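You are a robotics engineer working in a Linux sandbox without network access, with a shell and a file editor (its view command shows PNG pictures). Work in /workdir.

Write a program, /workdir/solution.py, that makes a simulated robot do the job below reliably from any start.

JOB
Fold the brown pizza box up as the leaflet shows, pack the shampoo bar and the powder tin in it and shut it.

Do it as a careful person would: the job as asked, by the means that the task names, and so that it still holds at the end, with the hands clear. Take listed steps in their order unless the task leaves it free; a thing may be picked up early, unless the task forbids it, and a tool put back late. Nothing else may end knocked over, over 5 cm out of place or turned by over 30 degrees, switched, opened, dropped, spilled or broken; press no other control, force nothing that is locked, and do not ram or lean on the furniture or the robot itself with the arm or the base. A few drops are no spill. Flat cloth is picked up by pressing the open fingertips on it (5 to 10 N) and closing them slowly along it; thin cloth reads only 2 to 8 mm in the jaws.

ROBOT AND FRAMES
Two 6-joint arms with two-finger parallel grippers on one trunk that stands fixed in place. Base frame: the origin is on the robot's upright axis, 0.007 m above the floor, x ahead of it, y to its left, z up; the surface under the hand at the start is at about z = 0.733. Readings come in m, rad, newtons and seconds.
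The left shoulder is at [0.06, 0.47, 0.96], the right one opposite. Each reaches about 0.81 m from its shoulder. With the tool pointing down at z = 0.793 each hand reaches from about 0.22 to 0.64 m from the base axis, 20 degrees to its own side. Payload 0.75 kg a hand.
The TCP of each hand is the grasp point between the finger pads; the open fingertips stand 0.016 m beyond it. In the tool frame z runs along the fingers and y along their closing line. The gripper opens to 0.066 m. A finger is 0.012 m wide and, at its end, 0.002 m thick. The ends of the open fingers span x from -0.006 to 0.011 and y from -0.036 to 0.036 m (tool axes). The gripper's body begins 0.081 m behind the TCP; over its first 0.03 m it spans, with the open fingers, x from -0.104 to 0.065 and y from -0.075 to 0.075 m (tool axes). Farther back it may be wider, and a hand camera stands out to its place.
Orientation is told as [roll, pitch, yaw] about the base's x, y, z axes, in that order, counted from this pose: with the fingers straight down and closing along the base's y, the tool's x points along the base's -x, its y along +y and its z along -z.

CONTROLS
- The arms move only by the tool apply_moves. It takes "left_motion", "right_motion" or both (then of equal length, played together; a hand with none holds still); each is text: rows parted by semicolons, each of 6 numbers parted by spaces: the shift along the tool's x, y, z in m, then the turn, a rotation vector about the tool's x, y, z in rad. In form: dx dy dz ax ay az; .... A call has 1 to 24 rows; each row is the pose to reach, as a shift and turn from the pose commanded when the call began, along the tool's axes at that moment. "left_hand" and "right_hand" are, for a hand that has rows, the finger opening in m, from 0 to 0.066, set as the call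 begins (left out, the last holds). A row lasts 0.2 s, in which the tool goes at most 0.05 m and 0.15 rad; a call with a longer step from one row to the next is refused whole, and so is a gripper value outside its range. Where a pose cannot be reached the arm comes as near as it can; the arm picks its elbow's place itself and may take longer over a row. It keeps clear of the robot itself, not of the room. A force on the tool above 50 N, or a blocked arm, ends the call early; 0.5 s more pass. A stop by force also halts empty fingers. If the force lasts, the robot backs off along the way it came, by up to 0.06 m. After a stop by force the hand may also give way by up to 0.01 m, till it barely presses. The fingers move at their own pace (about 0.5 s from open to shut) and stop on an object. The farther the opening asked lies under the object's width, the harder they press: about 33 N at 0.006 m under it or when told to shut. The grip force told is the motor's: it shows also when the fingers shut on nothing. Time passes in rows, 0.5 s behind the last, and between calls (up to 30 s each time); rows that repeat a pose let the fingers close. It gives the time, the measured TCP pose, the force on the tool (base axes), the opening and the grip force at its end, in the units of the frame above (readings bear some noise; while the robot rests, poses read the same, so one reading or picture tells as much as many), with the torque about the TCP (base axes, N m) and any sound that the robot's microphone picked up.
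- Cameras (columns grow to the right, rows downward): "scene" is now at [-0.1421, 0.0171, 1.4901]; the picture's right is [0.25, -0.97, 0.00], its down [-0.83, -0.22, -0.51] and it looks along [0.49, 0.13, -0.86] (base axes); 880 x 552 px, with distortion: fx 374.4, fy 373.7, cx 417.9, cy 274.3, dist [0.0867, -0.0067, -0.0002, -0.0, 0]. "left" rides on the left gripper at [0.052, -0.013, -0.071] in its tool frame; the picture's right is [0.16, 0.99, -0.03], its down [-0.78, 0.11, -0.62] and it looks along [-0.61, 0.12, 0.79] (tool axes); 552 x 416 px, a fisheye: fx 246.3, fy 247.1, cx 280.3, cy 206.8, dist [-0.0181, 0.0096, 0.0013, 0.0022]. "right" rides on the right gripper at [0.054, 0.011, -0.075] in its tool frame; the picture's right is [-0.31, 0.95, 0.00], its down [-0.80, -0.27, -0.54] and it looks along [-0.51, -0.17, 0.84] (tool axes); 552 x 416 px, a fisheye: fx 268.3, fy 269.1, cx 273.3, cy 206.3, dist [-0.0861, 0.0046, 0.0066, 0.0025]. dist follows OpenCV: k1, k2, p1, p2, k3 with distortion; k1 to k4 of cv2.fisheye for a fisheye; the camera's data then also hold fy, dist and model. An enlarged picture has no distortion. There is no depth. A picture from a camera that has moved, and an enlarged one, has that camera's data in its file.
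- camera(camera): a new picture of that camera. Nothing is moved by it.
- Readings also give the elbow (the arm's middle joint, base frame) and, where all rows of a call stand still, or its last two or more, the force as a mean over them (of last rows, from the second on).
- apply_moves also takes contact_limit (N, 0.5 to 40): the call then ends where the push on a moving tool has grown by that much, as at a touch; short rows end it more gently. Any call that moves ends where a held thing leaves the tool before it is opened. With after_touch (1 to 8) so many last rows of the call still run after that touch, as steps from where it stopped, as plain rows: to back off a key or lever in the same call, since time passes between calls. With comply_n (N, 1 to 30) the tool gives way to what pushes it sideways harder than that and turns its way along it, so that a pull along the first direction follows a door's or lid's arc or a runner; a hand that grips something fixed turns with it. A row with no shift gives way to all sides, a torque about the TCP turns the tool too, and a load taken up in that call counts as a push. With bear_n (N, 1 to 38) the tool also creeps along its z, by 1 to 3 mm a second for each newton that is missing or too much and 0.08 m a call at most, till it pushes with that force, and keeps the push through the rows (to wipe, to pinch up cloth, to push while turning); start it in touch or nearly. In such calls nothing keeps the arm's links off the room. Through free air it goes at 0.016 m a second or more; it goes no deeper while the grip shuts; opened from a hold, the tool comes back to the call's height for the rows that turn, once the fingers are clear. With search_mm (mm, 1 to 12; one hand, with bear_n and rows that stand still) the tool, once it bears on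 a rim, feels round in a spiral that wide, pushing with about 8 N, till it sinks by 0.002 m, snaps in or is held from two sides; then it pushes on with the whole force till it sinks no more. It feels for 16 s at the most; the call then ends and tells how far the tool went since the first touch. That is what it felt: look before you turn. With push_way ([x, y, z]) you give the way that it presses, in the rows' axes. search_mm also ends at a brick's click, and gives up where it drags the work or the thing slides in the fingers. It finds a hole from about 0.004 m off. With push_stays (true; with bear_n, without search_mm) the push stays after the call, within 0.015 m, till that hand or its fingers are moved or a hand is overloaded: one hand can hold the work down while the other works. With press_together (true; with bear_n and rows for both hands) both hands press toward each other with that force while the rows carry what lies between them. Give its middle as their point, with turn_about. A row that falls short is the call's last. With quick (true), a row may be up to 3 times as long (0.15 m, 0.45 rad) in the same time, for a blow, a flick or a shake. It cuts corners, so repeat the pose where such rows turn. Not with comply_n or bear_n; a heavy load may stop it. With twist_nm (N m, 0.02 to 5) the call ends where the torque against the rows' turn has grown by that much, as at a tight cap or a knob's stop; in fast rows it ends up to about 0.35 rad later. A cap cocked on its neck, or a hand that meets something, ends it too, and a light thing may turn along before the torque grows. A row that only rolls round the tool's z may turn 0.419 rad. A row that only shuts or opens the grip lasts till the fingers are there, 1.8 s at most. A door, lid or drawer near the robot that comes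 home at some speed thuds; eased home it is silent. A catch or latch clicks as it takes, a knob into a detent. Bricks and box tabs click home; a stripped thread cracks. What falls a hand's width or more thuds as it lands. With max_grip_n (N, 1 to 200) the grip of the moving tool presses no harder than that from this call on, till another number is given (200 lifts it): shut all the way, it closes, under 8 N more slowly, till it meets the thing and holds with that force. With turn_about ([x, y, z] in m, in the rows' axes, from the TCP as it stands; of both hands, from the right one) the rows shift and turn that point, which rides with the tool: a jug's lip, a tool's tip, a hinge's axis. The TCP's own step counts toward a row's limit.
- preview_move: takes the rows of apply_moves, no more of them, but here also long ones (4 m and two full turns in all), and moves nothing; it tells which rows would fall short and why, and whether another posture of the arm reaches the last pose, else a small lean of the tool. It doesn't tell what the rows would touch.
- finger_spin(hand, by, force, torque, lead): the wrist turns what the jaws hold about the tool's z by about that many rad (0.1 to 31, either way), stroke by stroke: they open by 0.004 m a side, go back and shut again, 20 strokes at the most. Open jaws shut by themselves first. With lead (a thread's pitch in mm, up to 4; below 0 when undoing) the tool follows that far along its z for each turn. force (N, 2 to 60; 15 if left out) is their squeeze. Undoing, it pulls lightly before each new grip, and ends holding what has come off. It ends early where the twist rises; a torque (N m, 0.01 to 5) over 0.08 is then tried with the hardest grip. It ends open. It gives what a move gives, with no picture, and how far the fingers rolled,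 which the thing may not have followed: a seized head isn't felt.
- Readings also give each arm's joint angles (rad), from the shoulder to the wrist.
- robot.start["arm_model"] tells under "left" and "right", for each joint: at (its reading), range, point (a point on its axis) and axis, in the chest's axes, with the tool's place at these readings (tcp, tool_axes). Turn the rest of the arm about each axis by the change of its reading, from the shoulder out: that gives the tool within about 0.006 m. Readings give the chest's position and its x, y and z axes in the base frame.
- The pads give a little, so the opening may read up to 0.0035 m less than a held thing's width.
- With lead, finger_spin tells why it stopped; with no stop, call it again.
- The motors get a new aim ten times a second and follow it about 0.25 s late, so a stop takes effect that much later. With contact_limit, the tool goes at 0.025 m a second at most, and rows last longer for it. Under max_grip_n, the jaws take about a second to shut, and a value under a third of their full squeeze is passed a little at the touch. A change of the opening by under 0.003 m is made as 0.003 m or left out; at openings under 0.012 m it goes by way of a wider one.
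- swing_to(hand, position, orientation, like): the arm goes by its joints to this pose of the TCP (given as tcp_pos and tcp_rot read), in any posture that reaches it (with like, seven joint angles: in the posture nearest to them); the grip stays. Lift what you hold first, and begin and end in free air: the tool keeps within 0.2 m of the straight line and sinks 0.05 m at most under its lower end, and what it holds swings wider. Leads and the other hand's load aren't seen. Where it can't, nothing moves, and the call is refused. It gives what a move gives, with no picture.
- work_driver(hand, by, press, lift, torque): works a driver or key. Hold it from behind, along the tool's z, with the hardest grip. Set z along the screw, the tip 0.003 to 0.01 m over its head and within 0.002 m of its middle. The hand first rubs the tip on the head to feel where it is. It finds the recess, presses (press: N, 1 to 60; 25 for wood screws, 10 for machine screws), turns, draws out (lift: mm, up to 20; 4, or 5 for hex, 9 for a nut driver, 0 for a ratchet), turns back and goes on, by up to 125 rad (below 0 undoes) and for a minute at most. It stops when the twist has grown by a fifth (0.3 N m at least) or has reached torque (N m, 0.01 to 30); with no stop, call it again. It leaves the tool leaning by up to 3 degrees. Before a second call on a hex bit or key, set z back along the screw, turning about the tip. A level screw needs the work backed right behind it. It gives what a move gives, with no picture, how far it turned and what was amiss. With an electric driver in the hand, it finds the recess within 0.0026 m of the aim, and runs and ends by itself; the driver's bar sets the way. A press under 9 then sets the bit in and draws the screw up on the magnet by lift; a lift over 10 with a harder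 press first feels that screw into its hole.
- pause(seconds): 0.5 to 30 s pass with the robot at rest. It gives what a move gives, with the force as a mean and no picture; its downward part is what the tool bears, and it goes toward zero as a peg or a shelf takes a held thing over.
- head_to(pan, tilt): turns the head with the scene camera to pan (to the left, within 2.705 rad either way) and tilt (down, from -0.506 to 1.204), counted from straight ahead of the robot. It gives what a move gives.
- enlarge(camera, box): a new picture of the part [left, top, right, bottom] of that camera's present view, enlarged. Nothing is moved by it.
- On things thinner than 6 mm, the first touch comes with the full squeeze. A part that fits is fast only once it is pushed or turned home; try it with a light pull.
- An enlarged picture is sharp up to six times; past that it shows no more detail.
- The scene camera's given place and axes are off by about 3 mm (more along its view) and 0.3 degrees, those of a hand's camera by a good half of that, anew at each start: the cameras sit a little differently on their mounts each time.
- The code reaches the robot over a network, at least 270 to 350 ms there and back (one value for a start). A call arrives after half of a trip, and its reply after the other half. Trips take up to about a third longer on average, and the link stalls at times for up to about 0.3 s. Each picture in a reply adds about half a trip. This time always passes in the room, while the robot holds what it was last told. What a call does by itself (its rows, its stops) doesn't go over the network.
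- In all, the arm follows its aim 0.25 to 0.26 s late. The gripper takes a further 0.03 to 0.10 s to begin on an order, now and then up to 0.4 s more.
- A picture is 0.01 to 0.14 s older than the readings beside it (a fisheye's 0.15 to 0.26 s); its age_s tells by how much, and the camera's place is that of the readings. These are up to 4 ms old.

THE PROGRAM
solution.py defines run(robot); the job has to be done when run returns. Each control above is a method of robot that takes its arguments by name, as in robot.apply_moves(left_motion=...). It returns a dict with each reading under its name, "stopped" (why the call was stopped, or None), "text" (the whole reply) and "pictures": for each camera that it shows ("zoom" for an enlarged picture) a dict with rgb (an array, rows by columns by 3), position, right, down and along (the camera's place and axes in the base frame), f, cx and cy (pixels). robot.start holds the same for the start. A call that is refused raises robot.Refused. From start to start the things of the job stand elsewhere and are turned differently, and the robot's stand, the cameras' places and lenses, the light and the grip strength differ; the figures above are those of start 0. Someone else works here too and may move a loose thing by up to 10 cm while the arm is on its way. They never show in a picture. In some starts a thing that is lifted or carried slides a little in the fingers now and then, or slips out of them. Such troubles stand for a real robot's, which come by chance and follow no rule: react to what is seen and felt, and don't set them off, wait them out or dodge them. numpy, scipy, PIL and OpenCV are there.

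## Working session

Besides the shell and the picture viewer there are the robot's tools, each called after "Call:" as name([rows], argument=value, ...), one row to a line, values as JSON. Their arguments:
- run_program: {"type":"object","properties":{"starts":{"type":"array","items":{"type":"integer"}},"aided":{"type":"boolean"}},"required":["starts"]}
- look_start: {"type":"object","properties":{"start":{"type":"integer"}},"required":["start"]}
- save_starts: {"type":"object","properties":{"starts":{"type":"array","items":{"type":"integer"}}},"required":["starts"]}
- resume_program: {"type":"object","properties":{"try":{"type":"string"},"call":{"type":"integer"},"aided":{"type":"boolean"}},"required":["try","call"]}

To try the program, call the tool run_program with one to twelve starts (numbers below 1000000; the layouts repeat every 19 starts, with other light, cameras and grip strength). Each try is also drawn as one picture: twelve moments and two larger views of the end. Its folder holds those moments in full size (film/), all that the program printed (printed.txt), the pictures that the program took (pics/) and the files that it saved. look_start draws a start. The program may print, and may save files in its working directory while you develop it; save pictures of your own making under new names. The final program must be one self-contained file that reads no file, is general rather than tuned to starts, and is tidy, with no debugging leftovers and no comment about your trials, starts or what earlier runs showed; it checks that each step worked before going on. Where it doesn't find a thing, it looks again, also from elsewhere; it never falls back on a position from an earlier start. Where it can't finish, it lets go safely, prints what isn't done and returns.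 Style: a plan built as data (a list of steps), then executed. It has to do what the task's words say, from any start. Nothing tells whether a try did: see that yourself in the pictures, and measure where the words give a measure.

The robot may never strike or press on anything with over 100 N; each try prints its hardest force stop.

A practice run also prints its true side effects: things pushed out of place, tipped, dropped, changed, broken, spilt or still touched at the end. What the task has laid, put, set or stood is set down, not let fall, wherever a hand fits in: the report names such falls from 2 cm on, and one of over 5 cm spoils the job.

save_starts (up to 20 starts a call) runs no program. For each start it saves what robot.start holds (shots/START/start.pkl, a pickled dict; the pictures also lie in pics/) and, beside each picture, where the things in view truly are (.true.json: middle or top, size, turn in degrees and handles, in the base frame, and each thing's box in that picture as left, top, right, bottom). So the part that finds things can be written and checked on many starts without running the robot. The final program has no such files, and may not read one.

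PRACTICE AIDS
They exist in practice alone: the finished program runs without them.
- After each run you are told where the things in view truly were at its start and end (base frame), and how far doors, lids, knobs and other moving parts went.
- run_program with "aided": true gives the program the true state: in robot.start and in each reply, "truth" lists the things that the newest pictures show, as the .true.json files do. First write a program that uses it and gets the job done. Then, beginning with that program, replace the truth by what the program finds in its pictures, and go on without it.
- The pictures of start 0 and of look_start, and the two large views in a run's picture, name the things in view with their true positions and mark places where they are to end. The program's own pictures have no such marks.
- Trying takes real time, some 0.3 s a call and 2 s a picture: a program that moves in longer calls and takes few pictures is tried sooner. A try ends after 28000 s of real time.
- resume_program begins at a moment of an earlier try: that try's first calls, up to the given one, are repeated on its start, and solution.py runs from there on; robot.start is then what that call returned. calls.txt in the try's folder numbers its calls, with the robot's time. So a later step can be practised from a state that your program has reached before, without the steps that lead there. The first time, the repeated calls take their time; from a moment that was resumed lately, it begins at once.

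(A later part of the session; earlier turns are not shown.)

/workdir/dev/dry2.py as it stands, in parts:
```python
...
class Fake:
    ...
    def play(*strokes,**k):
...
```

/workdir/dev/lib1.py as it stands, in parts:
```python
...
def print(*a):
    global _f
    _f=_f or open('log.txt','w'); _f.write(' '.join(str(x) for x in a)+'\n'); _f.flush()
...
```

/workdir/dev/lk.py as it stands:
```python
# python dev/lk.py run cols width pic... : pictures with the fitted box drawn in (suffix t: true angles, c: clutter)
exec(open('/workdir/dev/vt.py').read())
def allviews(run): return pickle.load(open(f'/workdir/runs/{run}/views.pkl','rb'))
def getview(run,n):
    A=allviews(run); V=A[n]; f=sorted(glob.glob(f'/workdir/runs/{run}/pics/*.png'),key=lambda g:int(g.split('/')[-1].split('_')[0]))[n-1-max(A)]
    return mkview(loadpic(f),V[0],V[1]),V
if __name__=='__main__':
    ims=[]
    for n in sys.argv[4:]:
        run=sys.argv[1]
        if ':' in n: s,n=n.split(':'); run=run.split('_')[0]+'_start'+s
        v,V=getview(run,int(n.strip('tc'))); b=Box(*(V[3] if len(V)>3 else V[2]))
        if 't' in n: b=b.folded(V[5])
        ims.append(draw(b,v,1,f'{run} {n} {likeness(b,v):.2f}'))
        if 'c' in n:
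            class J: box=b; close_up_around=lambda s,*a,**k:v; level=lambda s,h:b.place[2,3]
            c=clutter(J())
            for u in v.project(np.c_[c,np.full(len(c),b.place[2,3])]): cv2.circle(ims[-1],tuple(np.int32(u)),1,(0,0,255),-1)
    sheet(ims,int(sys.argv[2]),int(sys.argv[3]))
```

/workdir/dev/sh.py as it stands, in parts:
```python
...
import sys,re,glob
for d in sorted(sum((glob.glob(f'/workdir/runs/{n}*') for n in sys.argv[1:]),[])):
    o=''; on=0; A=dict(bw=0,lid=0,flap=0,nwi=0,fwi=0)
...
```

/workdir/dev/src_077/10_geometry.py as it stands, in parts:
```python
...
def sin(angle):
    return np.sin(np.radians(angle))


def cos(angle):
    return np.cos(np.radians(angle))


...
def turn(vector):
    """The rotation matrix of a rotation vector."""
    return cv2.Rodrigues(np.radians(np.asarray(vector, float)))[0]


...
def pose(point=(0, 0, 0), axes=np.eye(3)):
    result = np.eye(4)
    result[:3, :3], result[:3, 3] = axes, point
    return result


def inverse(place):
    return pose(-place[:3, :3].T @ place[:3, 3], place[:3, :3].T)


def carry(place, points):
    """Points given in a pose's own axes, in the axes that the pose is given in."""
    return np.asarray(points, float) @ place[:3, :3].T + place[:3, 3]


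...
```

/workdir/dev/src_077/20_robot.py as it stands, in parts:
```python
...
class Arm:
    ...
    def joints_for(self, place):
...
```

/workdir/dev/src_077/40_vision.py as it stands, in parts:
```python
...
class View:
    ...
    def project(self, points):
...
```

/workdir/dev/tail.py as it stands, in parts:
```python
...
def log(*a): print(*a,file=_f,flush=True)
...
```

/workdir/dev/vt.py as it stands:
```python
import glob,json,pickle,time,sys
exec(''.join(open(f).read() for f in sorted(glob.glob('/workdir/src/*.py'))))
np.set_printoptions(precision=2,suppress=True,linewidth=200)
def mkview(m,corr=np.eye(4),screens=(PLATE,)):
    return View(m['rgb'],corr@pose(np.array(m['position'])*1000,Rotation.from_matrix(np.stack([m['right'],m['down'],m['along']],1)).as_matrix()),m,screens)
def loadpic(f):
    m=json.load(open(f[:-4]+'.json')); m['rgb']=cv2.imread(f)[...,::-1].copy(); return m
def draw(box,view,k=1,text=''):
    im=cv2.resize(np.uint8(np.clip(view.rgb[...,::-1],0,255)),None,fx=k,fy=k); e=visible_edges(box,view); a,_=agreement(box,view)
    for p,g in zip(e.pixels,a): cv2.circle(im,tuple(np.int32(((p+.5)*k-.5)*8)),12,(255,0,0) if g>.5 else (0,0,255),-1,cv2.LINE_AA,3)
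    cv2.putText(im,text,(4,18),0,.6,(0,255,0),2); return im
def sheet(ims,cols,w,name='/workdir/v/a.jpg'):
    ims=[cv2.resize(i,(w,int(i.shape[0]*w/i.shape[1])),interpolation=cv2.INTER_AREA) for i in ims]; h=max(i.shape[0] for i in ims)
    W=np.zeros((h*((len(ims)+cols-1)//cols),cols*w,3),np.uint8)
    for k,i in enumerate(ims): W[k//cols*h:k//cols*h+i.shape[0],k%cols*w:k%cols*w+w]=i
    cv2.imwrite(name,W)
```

View /workdir/v/a.jpg

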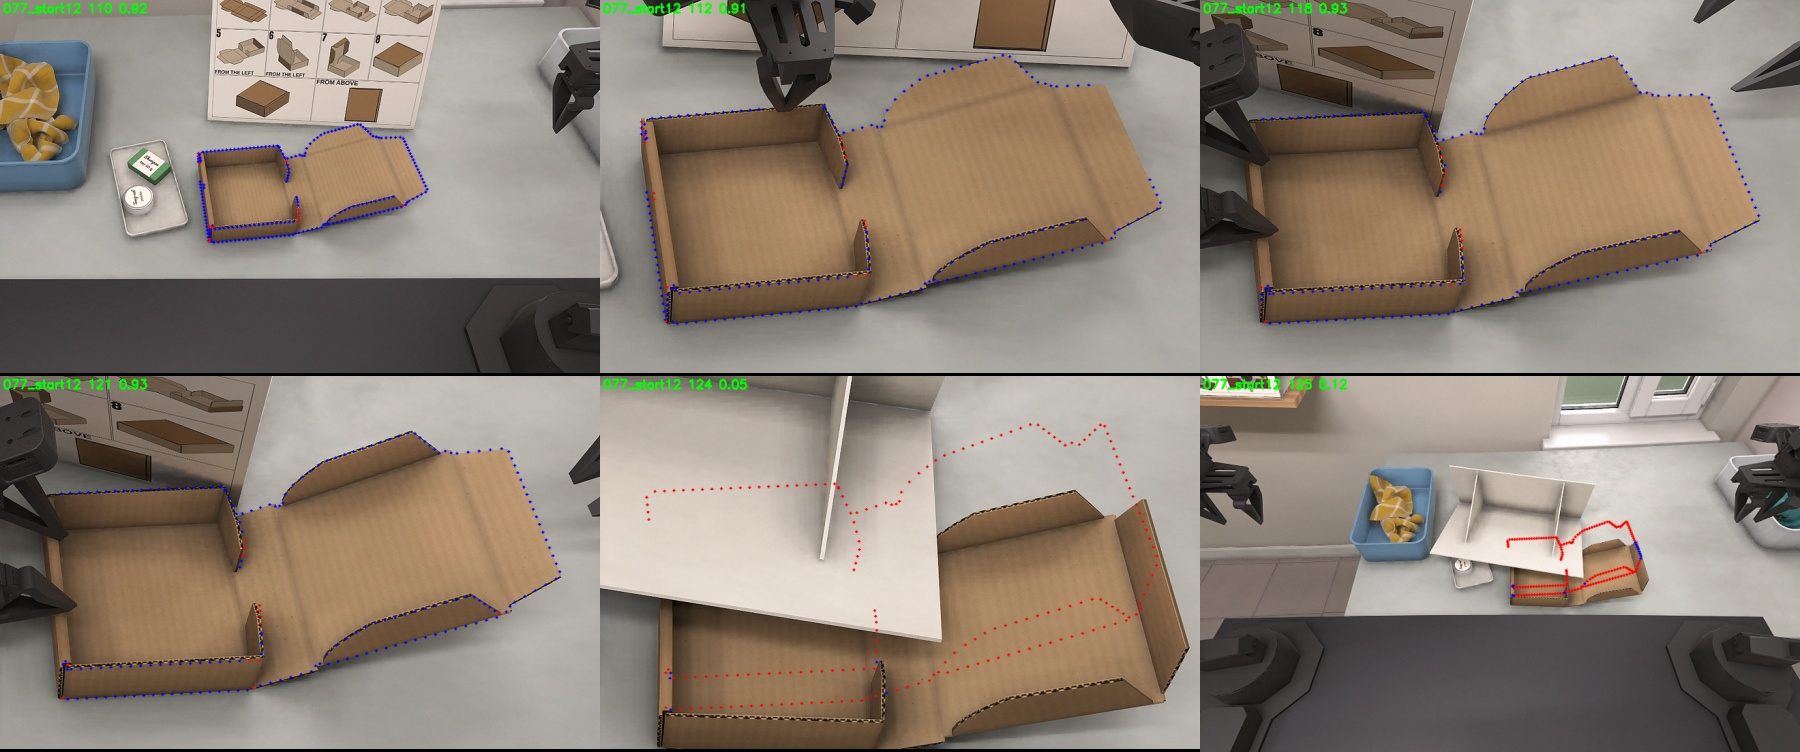

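```bash
cd /workdir && sed -n '/^S.*fold the far wing/,/^S.*crease the far wing/p' runs/077_start12/log.txt | tail -19 | sed "s, r\[[^]]*\],,g" | cut -c1-150; python dev/lk.py 077_start12 3 600 114 115 116; python - <<'E'
import json,glob
for s in range(19):
    for f in glob.glob(f'/workdir/shots/{s}/pics/*scene.true.json')+glob.glob(f'/workdir/shots/{s}/*scene.true.json'):
        T=json.load(open(f)); T=T if isinstance(T,list) else T.get('things',T)
        for t in T:
            if 'leaflet' in t['name']: print(s,{k:v for k,v in t.items() if k not in('name','box')})
E
```

```text
L545 pic113 err[ 2.4  0.9 -0.1]  like 0.95 cpu0.4
m546 fold_lid_panel:11/brace:3 l [-2.4 66.2 77.9] e[-2.4 0.2 1.9] w65.7 F[-4 5 4]
m547 fold_lid_panel:11/brace:3 l [-2.1 69.4 75.7] e[-2.1 3.4 -0.3] w65.7 F[-5 5 1]
L548 pic114 err[ 2.4  0.9 -0.1]  like 0.95 cpu0.4
m549 fold_lid_panel:11/brace:3 l [0.4 63.8 51.9] e[0.4 -2.2 0.9] w65.7 F[-4 5 2]
m550 fold_lid_panel:11/brace:3 l [0.6 63.4 49.8] e[0.6 -2.6 -1.2] w65.7 F[0 3 21]
m551 fold_lid_panel:14/behind_lid:4 r [-39.1 -322.9 248.9] e[0.9 -2.9 -1.1] w44.5 F[1 0 2]
m552 fold_lid_panel:14/behind_lid:8 r [121.4 -276.6 57.4] e[1.3 -4.7 -3 ] w50.5 F[11 -3 -6]
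m553 fold_lid_panel:14/behind_lid:9 r [119.8 -272.8 58 ] e[-0.2 -0.8 -2.3] w50.5 F[-9 0 3]
L554 pic115 err[2.7 0.6 0.1]  like 0.94 cpu0.4
m555 fold_lid_panel:16 r [106.3 -225.8 45.5] e[2.3 -4.3 0.1] w50.5 F[9 -4 -3]
m556 fold_lid_panel:18/grip_card:2 r [104.4 -199.2 92.5] e[0.4 -1.9 -0.3] w5.3 F[5 -1 -5] fbe=85
m557 fold_lid_panel:19/sweep:1 r [104.8 -149.1 136.3] e[0.8 -6.4 -1.4] w2.3 F[2 -2 -4] fbe=88 lid=5
m558 fold_lid_panel:20/sweep:1 r [64.6 -124.4 149.3] e[0.7 -2.8 1.2] w2.3 F[8 4 -2] fwi=118
m559 fold_lid_panel:21/sweep:1 r [89.6 -212.8 77.8] e[-0.5 -1.6 2.7] w2.3 F[-6 1 2] fbe=83 lid=-3 fwi=62
m560 fold_lid_panel:22 r [90 -212.5 78.1] e[-0.1 -1.3 2.9] w34.2 F[-6 0 1]
m561 fold_lid_panel:23 r [103.7 -301.8 137.4] e[-2 -0.8 0.7] w34.2 F[0 1 -4]
L562 pic116 err[2.4 1.  0.2] fwi 59/61 like 0.93 cpu0.9
S562 t1181 crease the far wing | [ 369. -115.  737.] -177.0 top=95 fs=90 ns=90 ffe=90 nfe=90 fbe=83 nbe=83 fw=90 roll=90 bw=18 lid=-3 fwi=61 nwi=89 fl
1 {'centre': [0.646, -0.35, 0.879], 'size': [0.42, 0.193, 0.265], 'yaw': -111.0, 'tilt': 0, 'foot_top_z': [0.746, 1.011]}
3 {'centre': [0.622, -0.367, 0.866], 'size': [0.42, 0.193, 0.265], 'yaw': -82.0, 'tilt': 0, 'foot_top_z': [0.733, 0.998]}
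```

View /workdir/v/a.jpg

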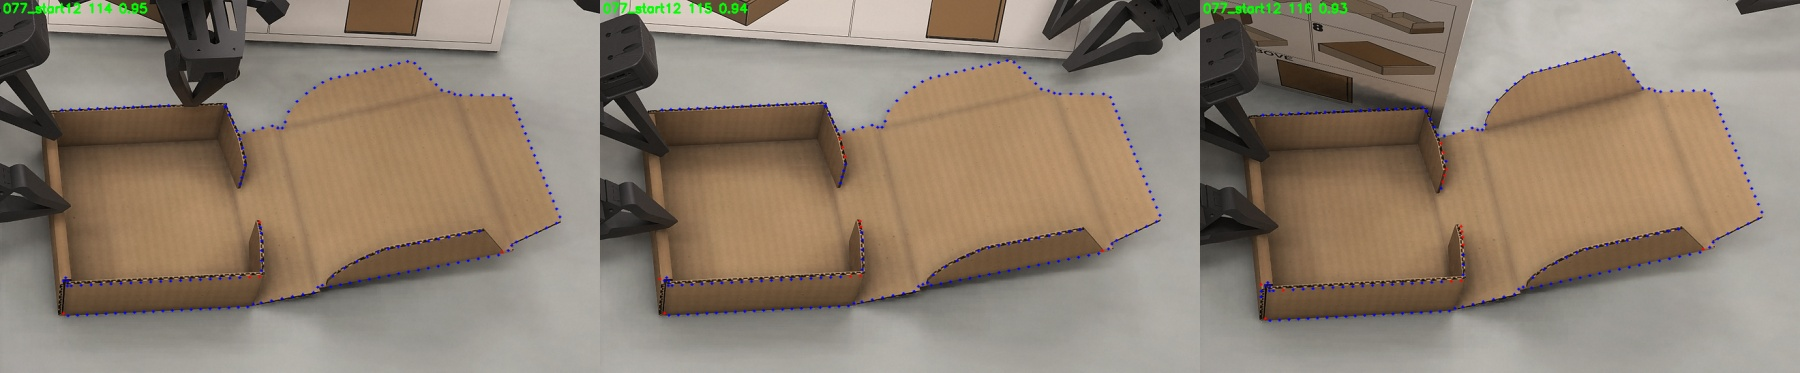

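```bash
cd /workdir && cat dev/dry2.py; cat dev/vt.py; ls dev; python -c "
from PIL import Image
import glob
f=sorted(glob.glob('runs/077_start12/pics/*scene.png'))[0]; print(f); Image.open(f).crop((200,40,720,400)).resize((1560,1080)).convert('RGB').save('v/a.jpg')"
```

```text
exec(open('/workdir/dev/vt.py').read())
import traceback
# kinematic dry run: python dev/dry2.py "flat x,y,yaw" "roll" "pack" [z]
JOINT_STIFFNESS=JOINT_STIFFNESS*1e6
class Fake:
    class Refused(Exception): pass
    start=pickle.load(open('/workdir/shots/4/start.pkl','rb'))
    def pause(s,**k): return {}
g=np.stack(np.meshgrid(*[np.linspace(0,1,4)]*3),-1).reshape(-1,3); BODY=np.concatenate([np.array(a)+(np.array(c)-a)*g for a,c in HAND_BODY])
def gap(P,blocks): return np.linalg.norm(np.maximum(0,np.maximum(blocks[0]-P[:,None],P[:,None]-blocks[1])),axis=2).min()
def dry(stands,z=736,easel=None,steps=None):
    job=Job(Fake()); W={a:66 for a in job.arms}; M={}; P={s:pose((x,y,z),turn(a*Z)) for s,(x,y,a) in zip((SIDE_STAND,EAR_STAND,ROLLING_STAND,WING_STAND,PACKING_STAND),stands)}; Q={}
    job.box=Box(P[SIDE_STAND]); job.look=lambda r={},**k:(job.expect({n:35 for n in r if "side" in n and job.n>8 and job.box.angles[n]<5}),job.box)[1]; globals()['stand_place']=lambda j,s:P[s]; job.link.clicks=2; globals()["clutter"]=lambda j:np.zeros((0,2))
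    def low(k,v):
        if v<M.get(k,(999,))[0]:
            f=sys._getframe()
            while f and f.f_code is not step.action.__code__: f=f.f_back
            M[k]=(v,f.f_lineno-f.f_code.co_firstlineno if f else 0)
    def play(*strokes,**k):
        for row in zip(*subdivided([[s.arm.aim,*s.path] for s in strokes],20,6)):
            N={a:a.aim for a in job.arms}; N.update({s.arm:T for s,T in zip(strokes,row)})
            for s in strokes:
                a=s.arm; T=N[a]; B=carry(T,BODY); n=a.name[0]; o=job.arms[a is job.left]
                low(n+'.reach',606-a.stretch(T)); low(n+'.table',B[:,2].min()-z+5); low(n+'.plate',gap(B,PLATE[1])); low('hands',gap(carry(inverse(N[o]),B),hand_blocks(W[o])))
                if easel is not None:
                    E=carry(inverse(easel),B); low(n+'.easel',np.maximum(abs(E[:,1])-210,E[:,2]*cos(54)-E[:,0]*sin(54)).min())
        Link.play(job.link,*strokes,**k)
    job.link.play=play
    def send(arms,orders,options):
        for a,o in zip(arms,orders):
            for T in o:
                a.command=T; n=a.name[0]; q=a.joints_for(T); low(n+'.sing',np.degrees(q[4])); low(n+'.jump',50-np.degrees(abs(q-Q.get(a,q)).max())); Q[a]=q
                for j in range(6): low(f'{n}.q{j}',np.degrees(min(q[j]-JOINT_LOW[j],JOINT_HIGH[j]-q[j]))*2)
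        for a in arms:
            T=a.pose_at(a.joints_for(a.command)+JOINT_SAG-a.lead)@inverse(TCP_TO_TIP); W[a]=options.get(a.name+'_hand',W[a]/1000)*1000; w=W[a]
            if w==0 and 'crease' in step.name and 'slide_box' not in str(traceback.extract_stack()): w=40
            if w==0 and 'curl' in step.name: w=48
            if w==0 and 'side' in step.name and job.n<12 and 'slide_box' not in str(traceback.extract_stack()): w=52
            w=w or (8 if 'lock' in step.name else 2)
            job.n+=1; job.link.reply={**job.link.reply,a.name+'_tcp_pos':T[:3,3]/1000,a.name+'_tcp_rot':Rotation.from_matrix(T[:3,:3]@upright(0,0,0)).as_euler('xyz'),a.name+'_gripper_width':w/1000}
        return len(orders[0])
    job.link.send=send; step=PLAN[0]; job.n=0
    for a in job.arms: a.park()
    for step in PLAN[2:]:
        if 'pack' in step.name or 'see that' in step.name: continue
        M.clear(); job.n=0
        try:
            if step.prepare and step.prepare is not tow_blank: step.prepare(job)
            job.n=0; step.action(job,*step.arguments)
        except Trouble as t: M[str(t)]=(0,0)
        bad=' '.join(f'{k}={round(v)}@{l}' for k,(v,l) in M.items() if v<14)
        if bad: print('  ',step.name,bad)
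if __name__=='__main__':
    for a in sys.argv[1:]:
        v=eval(a); print(v); dry(v[:5],easel=pose((*v[5][:2],736),turn(v[5][2]*Z))@pose((-96,0,0)) if len(v)>5 else None)
import glob,json,pickle,time,sys
exec(''.join(open(f).read() for f in sorted(glob.glob('/workdir/src/*.py'))))
np.set_printoptions(precision=2,suppress=True,linewidth=200)
def mkview(m,corr=np.eye(4),screens=(PLATE,)):
    return View(m['rgb'],corr@pose(np.array(m['position'])*1000,Rotation.from_matrix(np.stack([m['right'],m['down'],m['along']],1)).as_matrix()),m,screens)
def loadpic(f):
    m=json.load(open(f[:-4]+'.json')); m['rgb']=cv2.imread(f)[...,::-1].copy(); return m
def draw(box,view,k=1,text=''):
    im=cv2.resize(np.uint8(np.clip(view.rgb[...,::-1],0,255)),None,fx=k,fy=k); e=visible_edges(box,view); a,_=agreement(box,view)
    for p,g in zip(e.pixels,a): cv2.circle(im,tuple(np.int32(((p+.5)*k-.5)*8)),12,(255,0,0) if g>.5 else (0,0,255),-1,cv2.LINE_AA,3)
    cv2.putText(im,text,(4,18),0,.6,(0,255,0),2); return im
def sheet(ims,cols,w,name='/workdir/v/a.jpg'):
    ims=[cv2.resize(i,(w,int(i.shape[0]*w/i.shape[1])),interpolation=cv2.INTER_AREA) for i in ims]; h=max(i.shape[0] for i in ims)
    W=np.zeros((h*((len(ims)+cols-1)//cols),cols*w,3),np.uint8)
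    for k,i in enumerate(ims): W[k//cols*h:k//cols*h+i.shape[0],k%cols*w:k%cols*w+w]=i
    cv2.imwrite(name,W)
cal0.py
cal1.py
cal2.py
cr.py
dry.py
dry2.py
e1.py
e10.py
e11.py
e12.py
e13.py
e14.py
e15.py
e16.py
e17.py
e18.py
e19.py
e2.py
e20.py
e21.py
e22.py
e23.py
e24.py
e25.py
e26.py
e27.py
e28.py
e29.py
e3.py
e30.py
e31.py
e32.py
e4.py
e5.py
e6.py
e7.py
e8.py
e9.py
fm.py
gt.py
id.py
id2.py
id3.py
lay.py
lib0.py
lib1.py
lib2.py
lk.py
pry.py
pt.py
rl.py
sc.py
sh.py
src_067
src_068
src_077
st.py
t1.py
t2.py
tail.py
vt.py
wi.py
x1.py
x_pry.py
runs/077_start12/pics/000_scene.png
```

View /workdir/v/a.jpg

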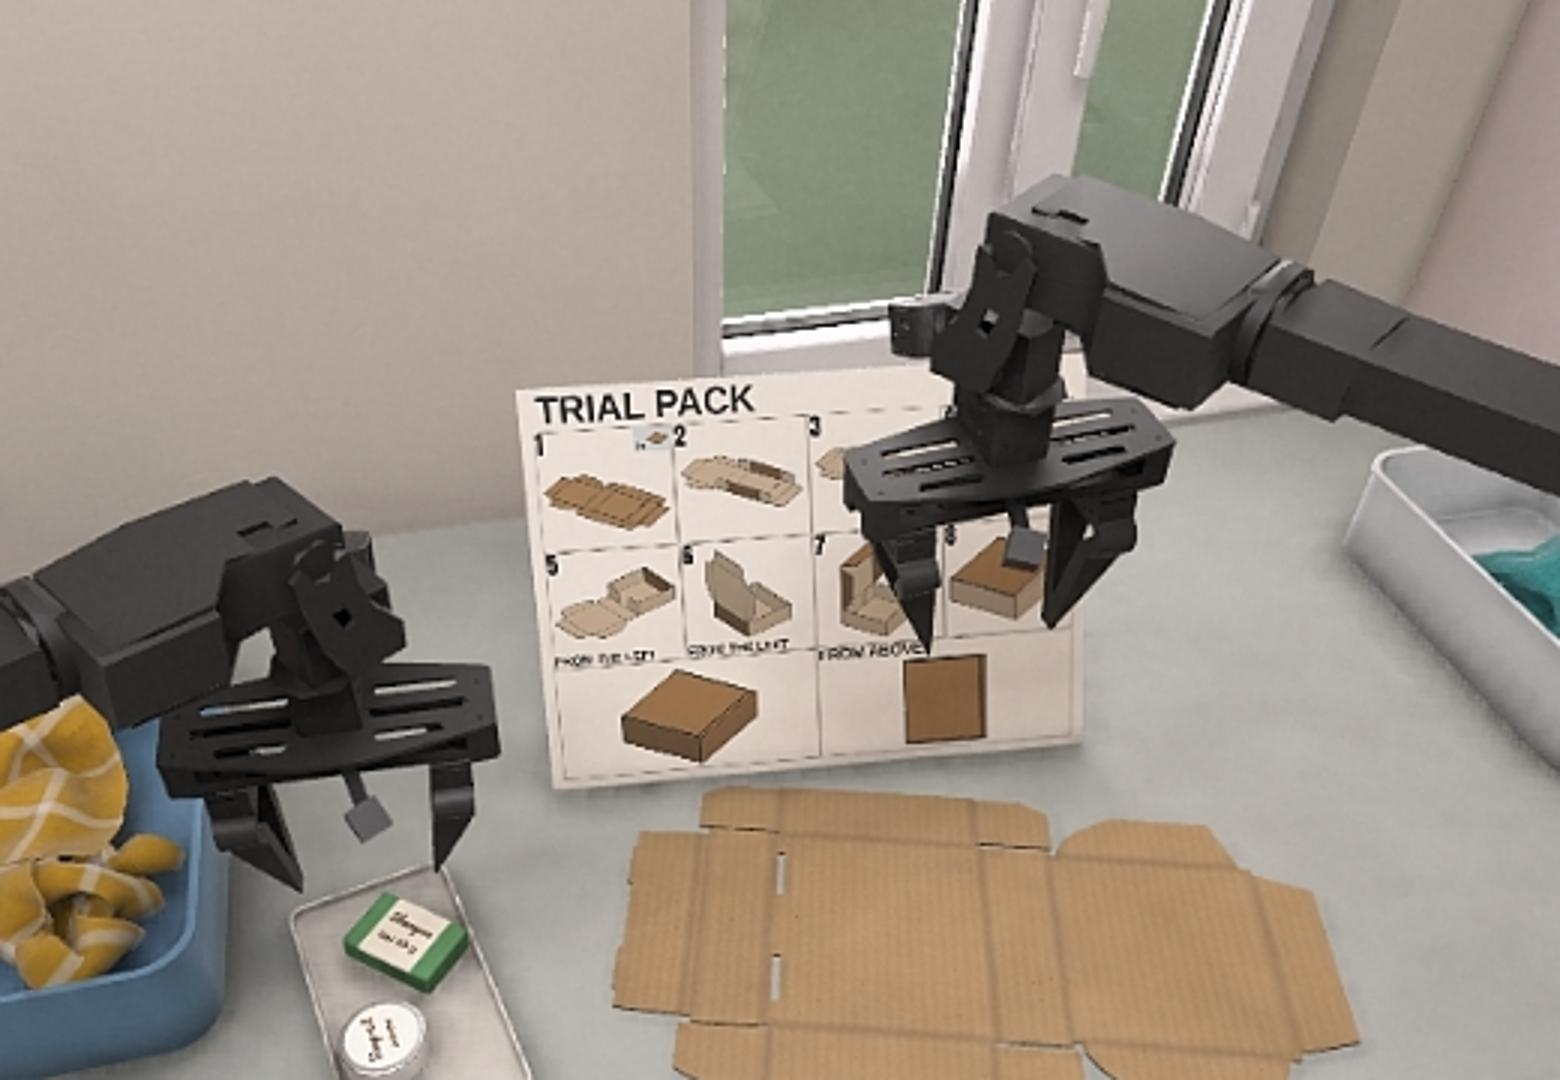

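```bash
cd /workdir && cat > /tmp/e.py <<'E'
exec(open('/workdir/dev/vt.py').read())
v=mkview(loadpic('runs/077_start12/pics/000_scene.png'))
px=np.array([(555,790),(1082,742),(516,390)])/3+(200,40)
def pts(p):
    T=pose((p[0],p[1],737),turn(p[2]*Z)); return carry(T,[(0,p[3]/2,0),(0,-p[3]/2,0),(p[4],p[3]/2,p[5])])
r=least_squares(lambda p:np.r_[(v.project(pts(p))-px).ravel(),(p[5]-265)/10],[560,-200,0,420,100,265]); print(r.x,r.fun)
E
python /tmp/e.py; cat dev/lay.py | head -30
```

```text
[ 571.36 -239.54   -3.56  420.18  143.72  265.24] [-0.09  0.05 -0.   -0.05  0.09 -0.    0.02]
import sys; sys.path.insert(0,'dev')
from lib0 import *
import json
ims=[]
for i in range(19):
    T={}
    for c in ('scene','left','right'):
        for t in json.load(open(f'shots/{i}/pics/000_{c}.true.json'))['things']: T[t['name']]=t
    if i==0: print(list(T))
    s=pickle.load(open(f'shots/{i}/start.pkl','rb')); m=s['pictures']['scene']; z=T['brown pizza box']['centre'][2]
    k=300
    Y,X=np.meshgrid(0.55-np.arange(int(1.33*k))/k,0.85-np.arange(int(.8*k))/k)
    u=project(m,np.stack([X,Y,0*X+z],-1)).astype('f'); im=cv2.remap(m['rgb'][...,::-1].copy(),u[...,0],u[...,1],cv2.INTER_LINEAR)
    px=lambda p:(int((0.55-p[1])*k),int((0.85-p[0])*k))
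    for h in H:
        for r in(.59,.76): cv2.circle(im,px(SH[h]),int(r*k),(255,0,0) if h=='left' else (0,0,255),1)
    for n,t in T.items():
        if 'size' in t and 'yaw' in t and (n=='brown pizza box' or 'pizza' not in n):
            c=np.array(t['centre']);R=Rz(t['yaw']);S=np.array(t['size'])/2
            cv2.polylines(im,[np.array([px(c+R@(S*[a,b,0])) for a,b in((1,1),(1,-1),(-1,-1),(-1,1))])],True,(0,255,255),1)
    cv2.putText(im,str(i),(3,15),0,.6,(0,255,0),2); ims.append(im)
ims.append(0*im)
cv2.imwrite('v/a.jpg',np.vstack([np.hstack(ims[j:j+4]) for j in range(0,20,4)]))
```

```bash
cd /workdir && cat src/10_geometry.py | sed -n 1,123p | grep -v '^$' | sed -n 18,100p; python - <<'E'
s=open('dev/dry2.py').read()
s=s.replace("""                if easel is not None:""","""                E=carry(inverse(job.box.place),np.r_[B,[T[:3,3]]]); E=E[E[:,2]<280]
                if len(E): k=(E[:,0]-.54*E[:,2]).argmax(); OUT.append((round(E[k,0]-.54*E[k,2]),round(E[k,1]),round(E[k,2])))
                if n=='r': ROLL.append(round(np.degrees(a.joints_for(T)[5])))
                if easel is not None:""").replace("cos(54)","cos(61.5)").replace("sin(54)","sin(61.5)").replace("def play(*strokes,**k):","def play(*strokes,**kw):").replace("*strokes,**k)\n","*strokes,**kw)\n")
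s=s.replace("M.clear(); job.n=0","M.clear(); job.n=0; OUT.clear(); ROLL.clear()").replace("class Fake:","OUT=[]; ROLL=[]\nclass Fake:")
s=s.replace("if bad: print('  ',step.name,bad)","if bad or 'V' in os.environ: print('  ',step.name,bad,*([max(OUT),min(ROLL),max(ROLL)] if 'V' in os.environ else []))").replace("import traceback","import traceback,os")
open('dev/dry2.py','w').write(s)
E
V=1 python dev/dry2.py "(394,-185,3),(362,-185,3),(372,-175,3),(378,-45,4),(368,-45,3)"
```

```text
    """The step in hand cannot go on as planned."""
# ------------------------------------------------------------------------------------ geometry
X, Y, Z = np.eye(3)
def sin(angle):
    return np.sin(np.radians(angle))
def cos(angle):
    return np.cos(np.radians(angle))
def unit(vector):
    return vector / np.maximum(np.linalg.norm(vector, axis=-1, keepdims=True), 1e-9)
def heading(vector):
    return np.degrees(np.arctan2(vector[1], vector[0]))
def turn(vector):
    """The rotation matrix of a rotation vector."""
    return cv2.Rodrigues(np.radians(np.asarray(vector, float)))[0]
def turn_of(axes):
    """The rotation vector of a rotation matrix or a pose."""
    return Rotation.from_matrix(axes[:3, :3]).as_rotvec(degrees=True)
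def pose(point=(0, 0, 0), axes=np.eye(3)):
    result = np.eye(4)
    result[:3, :3], result[:3, 3] = axes, point
    return result
def inverse(place):
    return pose(-place[:3, :3].T @ place[:3, 3], place[:3, :3].T)
def carry(place, points):
    """Points given in a pose's own axes, in the axes that the pose is given in."""
    return np.asarray(points, float) @ place[:3, :3].T + place[:3, 3]
def swung(point, vector):
    """The motion that turns things about a point."""
    return pose(point, turn(vector)) @ pose(-np.asarray(point, float))
def shifted(place, by):
    return pose(by) @ place
def with_axes(place, other):
    return pose(place[:3, 3], other[:3, :3])
def nudge(numbers):
    """The pose of three shifts and a rotation vector."""
    return pose(numbers[:3], turn(numbers[3:6]))
def difference(start, end):
    """The shift and rotation vector from one pose to another, in the axes of the first."""
    change = inverse(start) @ end
    return np.r_[change[:3, 3], turn_of(change)]
def subdivided(paths, stride, swivel, least=1):
    """Paths of equal length, cut into steps that are short enough in all of them."""
    result = [[] for _ in paths]
    for index in range(len(paths[0]) - 1):
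        changes = np.array([difference(path[index], path[index + 1]) for path in paths])
        sizes = np.linalg.norm(changes.reshape(-1, 2, 3), axis=2) / (stride, swivel)
        count = max(least, int(np.ceil(sizes.max())))
        for rows, path, change in zip(result, paths, changes):
            rows += [path[index] @ nudge(change * k / count) for k in range(1, count + 1)]
    return result
def upright(toward_x, toward_y, spin):
    """Axes of a hand whose body leans toward +x and +y; at spin 0 it closes along y."""
    return turn(-toward_y * X) @ turn(toward_x * Y) @ turn(spin * Z) @ np.diag([-1., 1, -1])
def leaning(azimuth, lean, spin=0):
    """Axes of a hand whose body leans toward an azimuth; at spin 0 its camera is underneath."""
    return turn(azimuth * Z) @ upright(lean, 0, spin + 180)
def pointing(along, closing):
    """Axes of a hand from the way of its fingers and their closing line."""
    along = unit(np.asarray(along, float))
    closing = unit(closing - along * np.dot(closing, along))
    return np.stack([np.cross(closing, along), closing, along], axis=1)
((394, -185, 3), (362, -185, 3), (372, -175, 3), (378, -45, 4), (368, -45, 3))
   raise the far side  (137, -51, 95) -66 45
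   crease the far side  (100, 36, 111) -59 53
   raise the near side  (50, 36, 177) -75 -37
   crease the near side  (72, 36, 42) -65 -44
   fold the far front ear in  (107, 1, 110) -63 130
   fold the far back ear in  (92, -79, 125) -69 96
   fold the near front ear in  (73, 249, 61) -79 134
   fold the near back ear in  (73, 249, 61) -22 127
   raise the front wall  (73, 249, 61) 26 98
   roll and lock the front wall r.reach=13@36 hands=10@0 (124, 38, 100) -7 103
   raise the back wall  (43, -266, 119) -71 47
   fold the near wing r.reach=4@14 r.q5=4@21 (114, 67, 110) -72 173
   crease the near wing the wing is not between the fingers=0@0 (-110, -300, 121) -116 32
   fold the far wing  (173, -279, 127) -106 14
   crease the far wing the wing is not between the fingers=0@0 (156, -274, 113) -74 7
   fold the flap  (150, -278, 125) -41 55
   crease the lid  (48, -305, 56) -163 33
   shut the lid  (54, -184, 98) -141 23
```

```bash
cd /workdir && cat > dev/ff.py <<'E'
# python dev/ff.py "step" "regex" NNN... : forces of matching moves within a step
import sys,re,glob
for d in sorted(sum((glob.glob(f'/workdir/runs/{n}*') for n in sys.argv[3:]),[])):
    o=''; on=0
    for l in open(d+'/log.txt'):
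        if l[0]=='S': on=sys.argv[1] in l
        if on and l[0]=='m' and re.search(sys.argv[2],l) and ' r [' in l:
            F=list(map(int,re.findall(r'F\[(.*?)\]',l)[-1].split())); e=re.findall(r' e\[(.*?)\]',l)[-1].split(); a=re.search(r'[nf]s=(\d+)',l)
            o+=f" {round(F[0]*.75+F[1]*.66)},{F[2]}(e{float(e[0]):.0f}{' '+a[1] if a else ''})"
    if o: print(d.split('/')[-1].replace('_start',':'),o[:230])
E
python dev/ff.py "crease the near side" "crease_side:(16|19)" 077;  python dev/ff.py "raise the near side" "pry:(15|21|22|26|28)" 077
```

```text
077:1  0,19(e1) -9,23(e-3 81) -13,28(e-2 92) -17,32(e-2 105) -21,37(e-1 118) -20,38(e-1 127) -21,39(e-1 138) 2,4(e-3 141) 2,2(e-1 141)
077:11  0,16(e2) -10,23(e-3 80) -10,24(e1 90) -11,27(e6 102) -14,31(e7 111) -16,30(e7 123) -14,30(e6 135) -14,34(e5 143)
077:12  -1,20(e3) -8,21(e-0 84) -9,23(e3 94) -10,28(e9 105) -8,30(e11 117) -12,30(e10 127) -6,33(e8 139) 5,4(e7 144) 4,4(e8)
077:15  3,18(e2) -14,28(e-4 78) -16,30(e-4 90) -23,35(e-3 102) -22,35(e1 117) 3,6(e0 123)
077:16  -2,18(e2) -11,24(e-2 81) -11,24(e1 92) -13,27(e5 104) -12,29(e8 116) -12,30(e7 126) -17,31(e6 137) 4,4(e5 142) 2,4(e5)
077:2  -2,18(e2) -14,27(e-4 79) -16,29(e-2 90) -16,30(e2 102) -16,32(e4 114) -19,33(e4 125) -19,34(e4 136) 7,3(e2 141) 4,3(e2)
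077:3  -4,25(e2) -10,29(e-1 81) -9,28(e2 92) -11,31(e6 104) -13,35(e9 115) -13,35(e8 126) -14,36(e7 137) -4,6(e6 142) -1,33(e7 144)
077:4  1,20(e0) -10,25(e-3 81) -10,24(e0 92) -10,26(e4 104) -9,30(e7 116) -12,30(e6 127) -14,32(e5 138) 5,1(e6 149) 4,3(e6)
077:6  -2,19(e2) -13,27(e-4 79) -19,29(e-3 90) -20,30(e0 102) -20,34(e3 111) -21,33(e4 124) -21,32(e4 136) 4,3(e3 141) 2,3(e3)
077:7  1,15(e1) -6,22(e-0 81) -6,22(e4 91) -7,24(e9 103) -8,29(e11 112) -10,28(e9 126) -10,29(e8 136) -11,30(e7 144)
077:9  4,15(e2) -13,25(e-5 78) -15,26(e-4 90) -20,29(e-3 103) -27,33(e-2 116) -26,35(e-1 127) -28,35(e-2 138) -28,36(e-2 144)
077:1  3,4(e1) 3,11(e2) 4,3(e-0) -18,39(e-2 39) 4,-4(e9 29) -1,9(e1) -1,7(e0) 0,9(e0) -15,21(e-2 60) 1,3(e0 50) 0,12(e3) -4,7(e1) -2,10(e0) -15,22(e-3 73) -2,10(e0 68) 2,13(e3) -14,16(e-10 40) -6,3(e6 124) 0,8(e-1)
077:11  1,7(e1) 0,23(e1) 3,19(e-1) -16,36(e4 39) 6,-2(e5 30) -1,17(e-0) -3,15(e0) -5,19(e-0) -11,21(e3 59) 3,7(e4 50) 1,16(e3) -6,16(e0 46) -2,14(e2 54) -10,23(e3 96) 4,8(e3 86) 0,12(e0) -4,12(e0 81)
077:12  0,8(e0) 0,22(e3) 1,24(e4) -16,34(e4 44) 6,0(e7 30) -6,16(e-1) -6,16(e-0) -5,16(e0) -9,20(e6 65) 6,5(e5 52) 0,13(e2) -6,13(e-1 35) -8,21(e7 79) 3,14(e10) -2,11(e1) -4,16(e1 64) -7,15(e6 115) 8,4(e6)
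077:15  0,5(e-0) 6,11(e-1) 6,10(e-1) -20,38(e-1 40) 4,-2(e4 31) -2,17(e-1) 5,6(e0) 2,4(e-0) -16,25(e-2 60) 3,6(e1 51) 3,14(e3) 6,3(e-0 32) 1,5(e-0) 2,6(e0 91) -15,22(e0) 2,8(e-1 83) -5,19(e1) -6,13(e4 84)
077:16  1,12(e4) 0,23(e5) 0,24(e4) -13,31(e6 37) 4,5(e4 29) -1,20(e3) -8,19(e1) -8,19(e1) -11,19(e4 58) 3,9(e3 49) -2,18(e4) -9,18(e2) -8,18(e2) -11,17(e4 72) 4,10(e3 65) 1,16(e4) -6,14(e2 75)
077:2  0,8(e-1) 4,18(e2) 3,18(e1) -11,28(e4 11) 4,1(e2) 1,7(e-1) 4,17(e2) 4,5(e-1) -19,38(e-1 47) 4,0(e2 39) -1,15(e-0) -4,15(e-0) -3,14(e-0) -13,22(e-0 65) 5,7(e0 55) -1,16(e1) 4,11(e0) 3,10(e1 36) -11,18(e2 93) 4,6(e1 83) 0,11(e1) -8,
077:3  -1,12(e-0) 3,14(e2) 0,18(e0) -10,38(e6 38) 3,-2(e9 29) -2,14(e-1) -1,12(e0) -1,11(e1) -8,20(e4 57) 2,4(e6 48) 0,16(e0) 3,6(e-0) 1,7(e-1) -10,26(e4 69) 2,5(e6 60) -1,12(e0) -2,8(e2 77)
077:4  1,10(e0) 1,19(e-2) 1,20(e-2) -14,34(e6 38) 4,-1(e5 30) -3,17(e0) -2,16(e1) -1,16(e1) -9,18(e2 57) 4,6(e1 49) -2,16(e0) 1,14(e0) 2,14(e1) -9,18(e2 69) 3,7(e-0 61) 0,14(e0) -5,14(e-0 72) -6,16(e4 115) 7,4(e4)
077:6  0,8(e1) 5,17(e4) 4,18(e3) -20,39(e2 42) 4,-1(e4 30) 2,16(e1) 3,12(e1) 0,11(e1) -13,23(e3 66) 1,4(e1 51) 4,6(e1) 3,14(e1) 7,5(e-1) 1,5(e-2 34) -16,23(e-2 78) 1,9(e-0 72) 0,12(e1) -3,10(e1 80)
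077:7  -2,8(e1) 0,8(e2) -1,8(e2) -1,5(e1) -7,23(e15 41) 4,-4(e9 32) 1,2(e3) -6,4(e4 14) -6,3(e4) -8,7(e9 7) 8,-4(e8 12) 1,3(e5) -6,8(e-2) -5,8(e-2) -7,18(e10 0) 6,-4(e7 8) 1,2(e3) -8,11(e-3 4) -6,10(e-2) -7,17(e7 0) 6,-4(e5 8) 1,3(e3) -
077:8  1,6(e-4) 1,3(e-12) 0,3(e-12) -14,23(e1) 5,-3(e1) 1,4(e-5) 2,3(e-9 4) 4,2(e-10) -12,20(e-1 56) 6,-4(e2 41)
077:9  -1,11(e0) 4,21(e3) 1,18(e3) -19,38(e2 42) 3,3(e1 29) -3,19(e-1) -6,16(e-1) -4,15(e-1) -14,24(e1 65) 1,9(e-2 52) -1,14(e1) -6,14(e-0) -6,14(e-0) -11,22(e3 83) 2,2(e1 78) 6,1(e3 76) 0,11(e1) -2,10(e2 83)
```

```bash
cd /workdir && cat ed.py; for r in 077_start6 077_start8 077_start9 077_start16 067_start17 067_start18; do echo $r $(sed -n '/^S.*raise the far side/,$p' runs/$r/log.txt | grep "^L" | head -2 | cut -d' ' -f2); done
```

```text
import glob
def rep(a,b,n=1):
    hits=[f for f in sorted(glob.glob('/workdir/src/*.py')) if a in open(f).read()]
    c=sum(open(f).read().count(a) for f in hits)
    if c!=n: print('!! FOUND',c,'times:',a[:70]); return
    for f in hits:
        s=open(f).read().replace(a,b); open(f,'w').write(s)
def fn(name,text):
    import re
    for f in sorted(glob.glob('/workdir/src/*.py')):
        s=open(f).read(); m=re.search(r'^( *)(def|class) '+name+r'\b.*\n((\1 +.*)?\n)*',s,re.M)
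        if m:
            body=m[0].rstrip('\n'); end=m.start()+len(body)
            open(f,'w').write(s[:m.start()]+text.strip('\n')+s[end:] if text else s[:m.start()]+s[m.end():]); return
    print('!! no',name)
077_start6 pic23 pic25
077_start8 pic23 pic25
077_start9 pic23 pic25
077_start16 pic23 pic25
067_start17 pic23 pic25
067_start18 pic23 pic25
```

```bash
cd /workdir && sed -i "s/if ':' in n: s,n=n.split(':'); run=run.split('_')\[0\]+'_start'+s/if ':' in n: *r,s,n=n.split(':'); run=(r[0] if r else run.split('_')[0])+'_start'+s/" dev/lk.py && python dev/lk.py 077_start6 3 600 24c 8:24c 9:24c 16:24c 067:17:24c 067:18:24c
```

```text
(no output)
```

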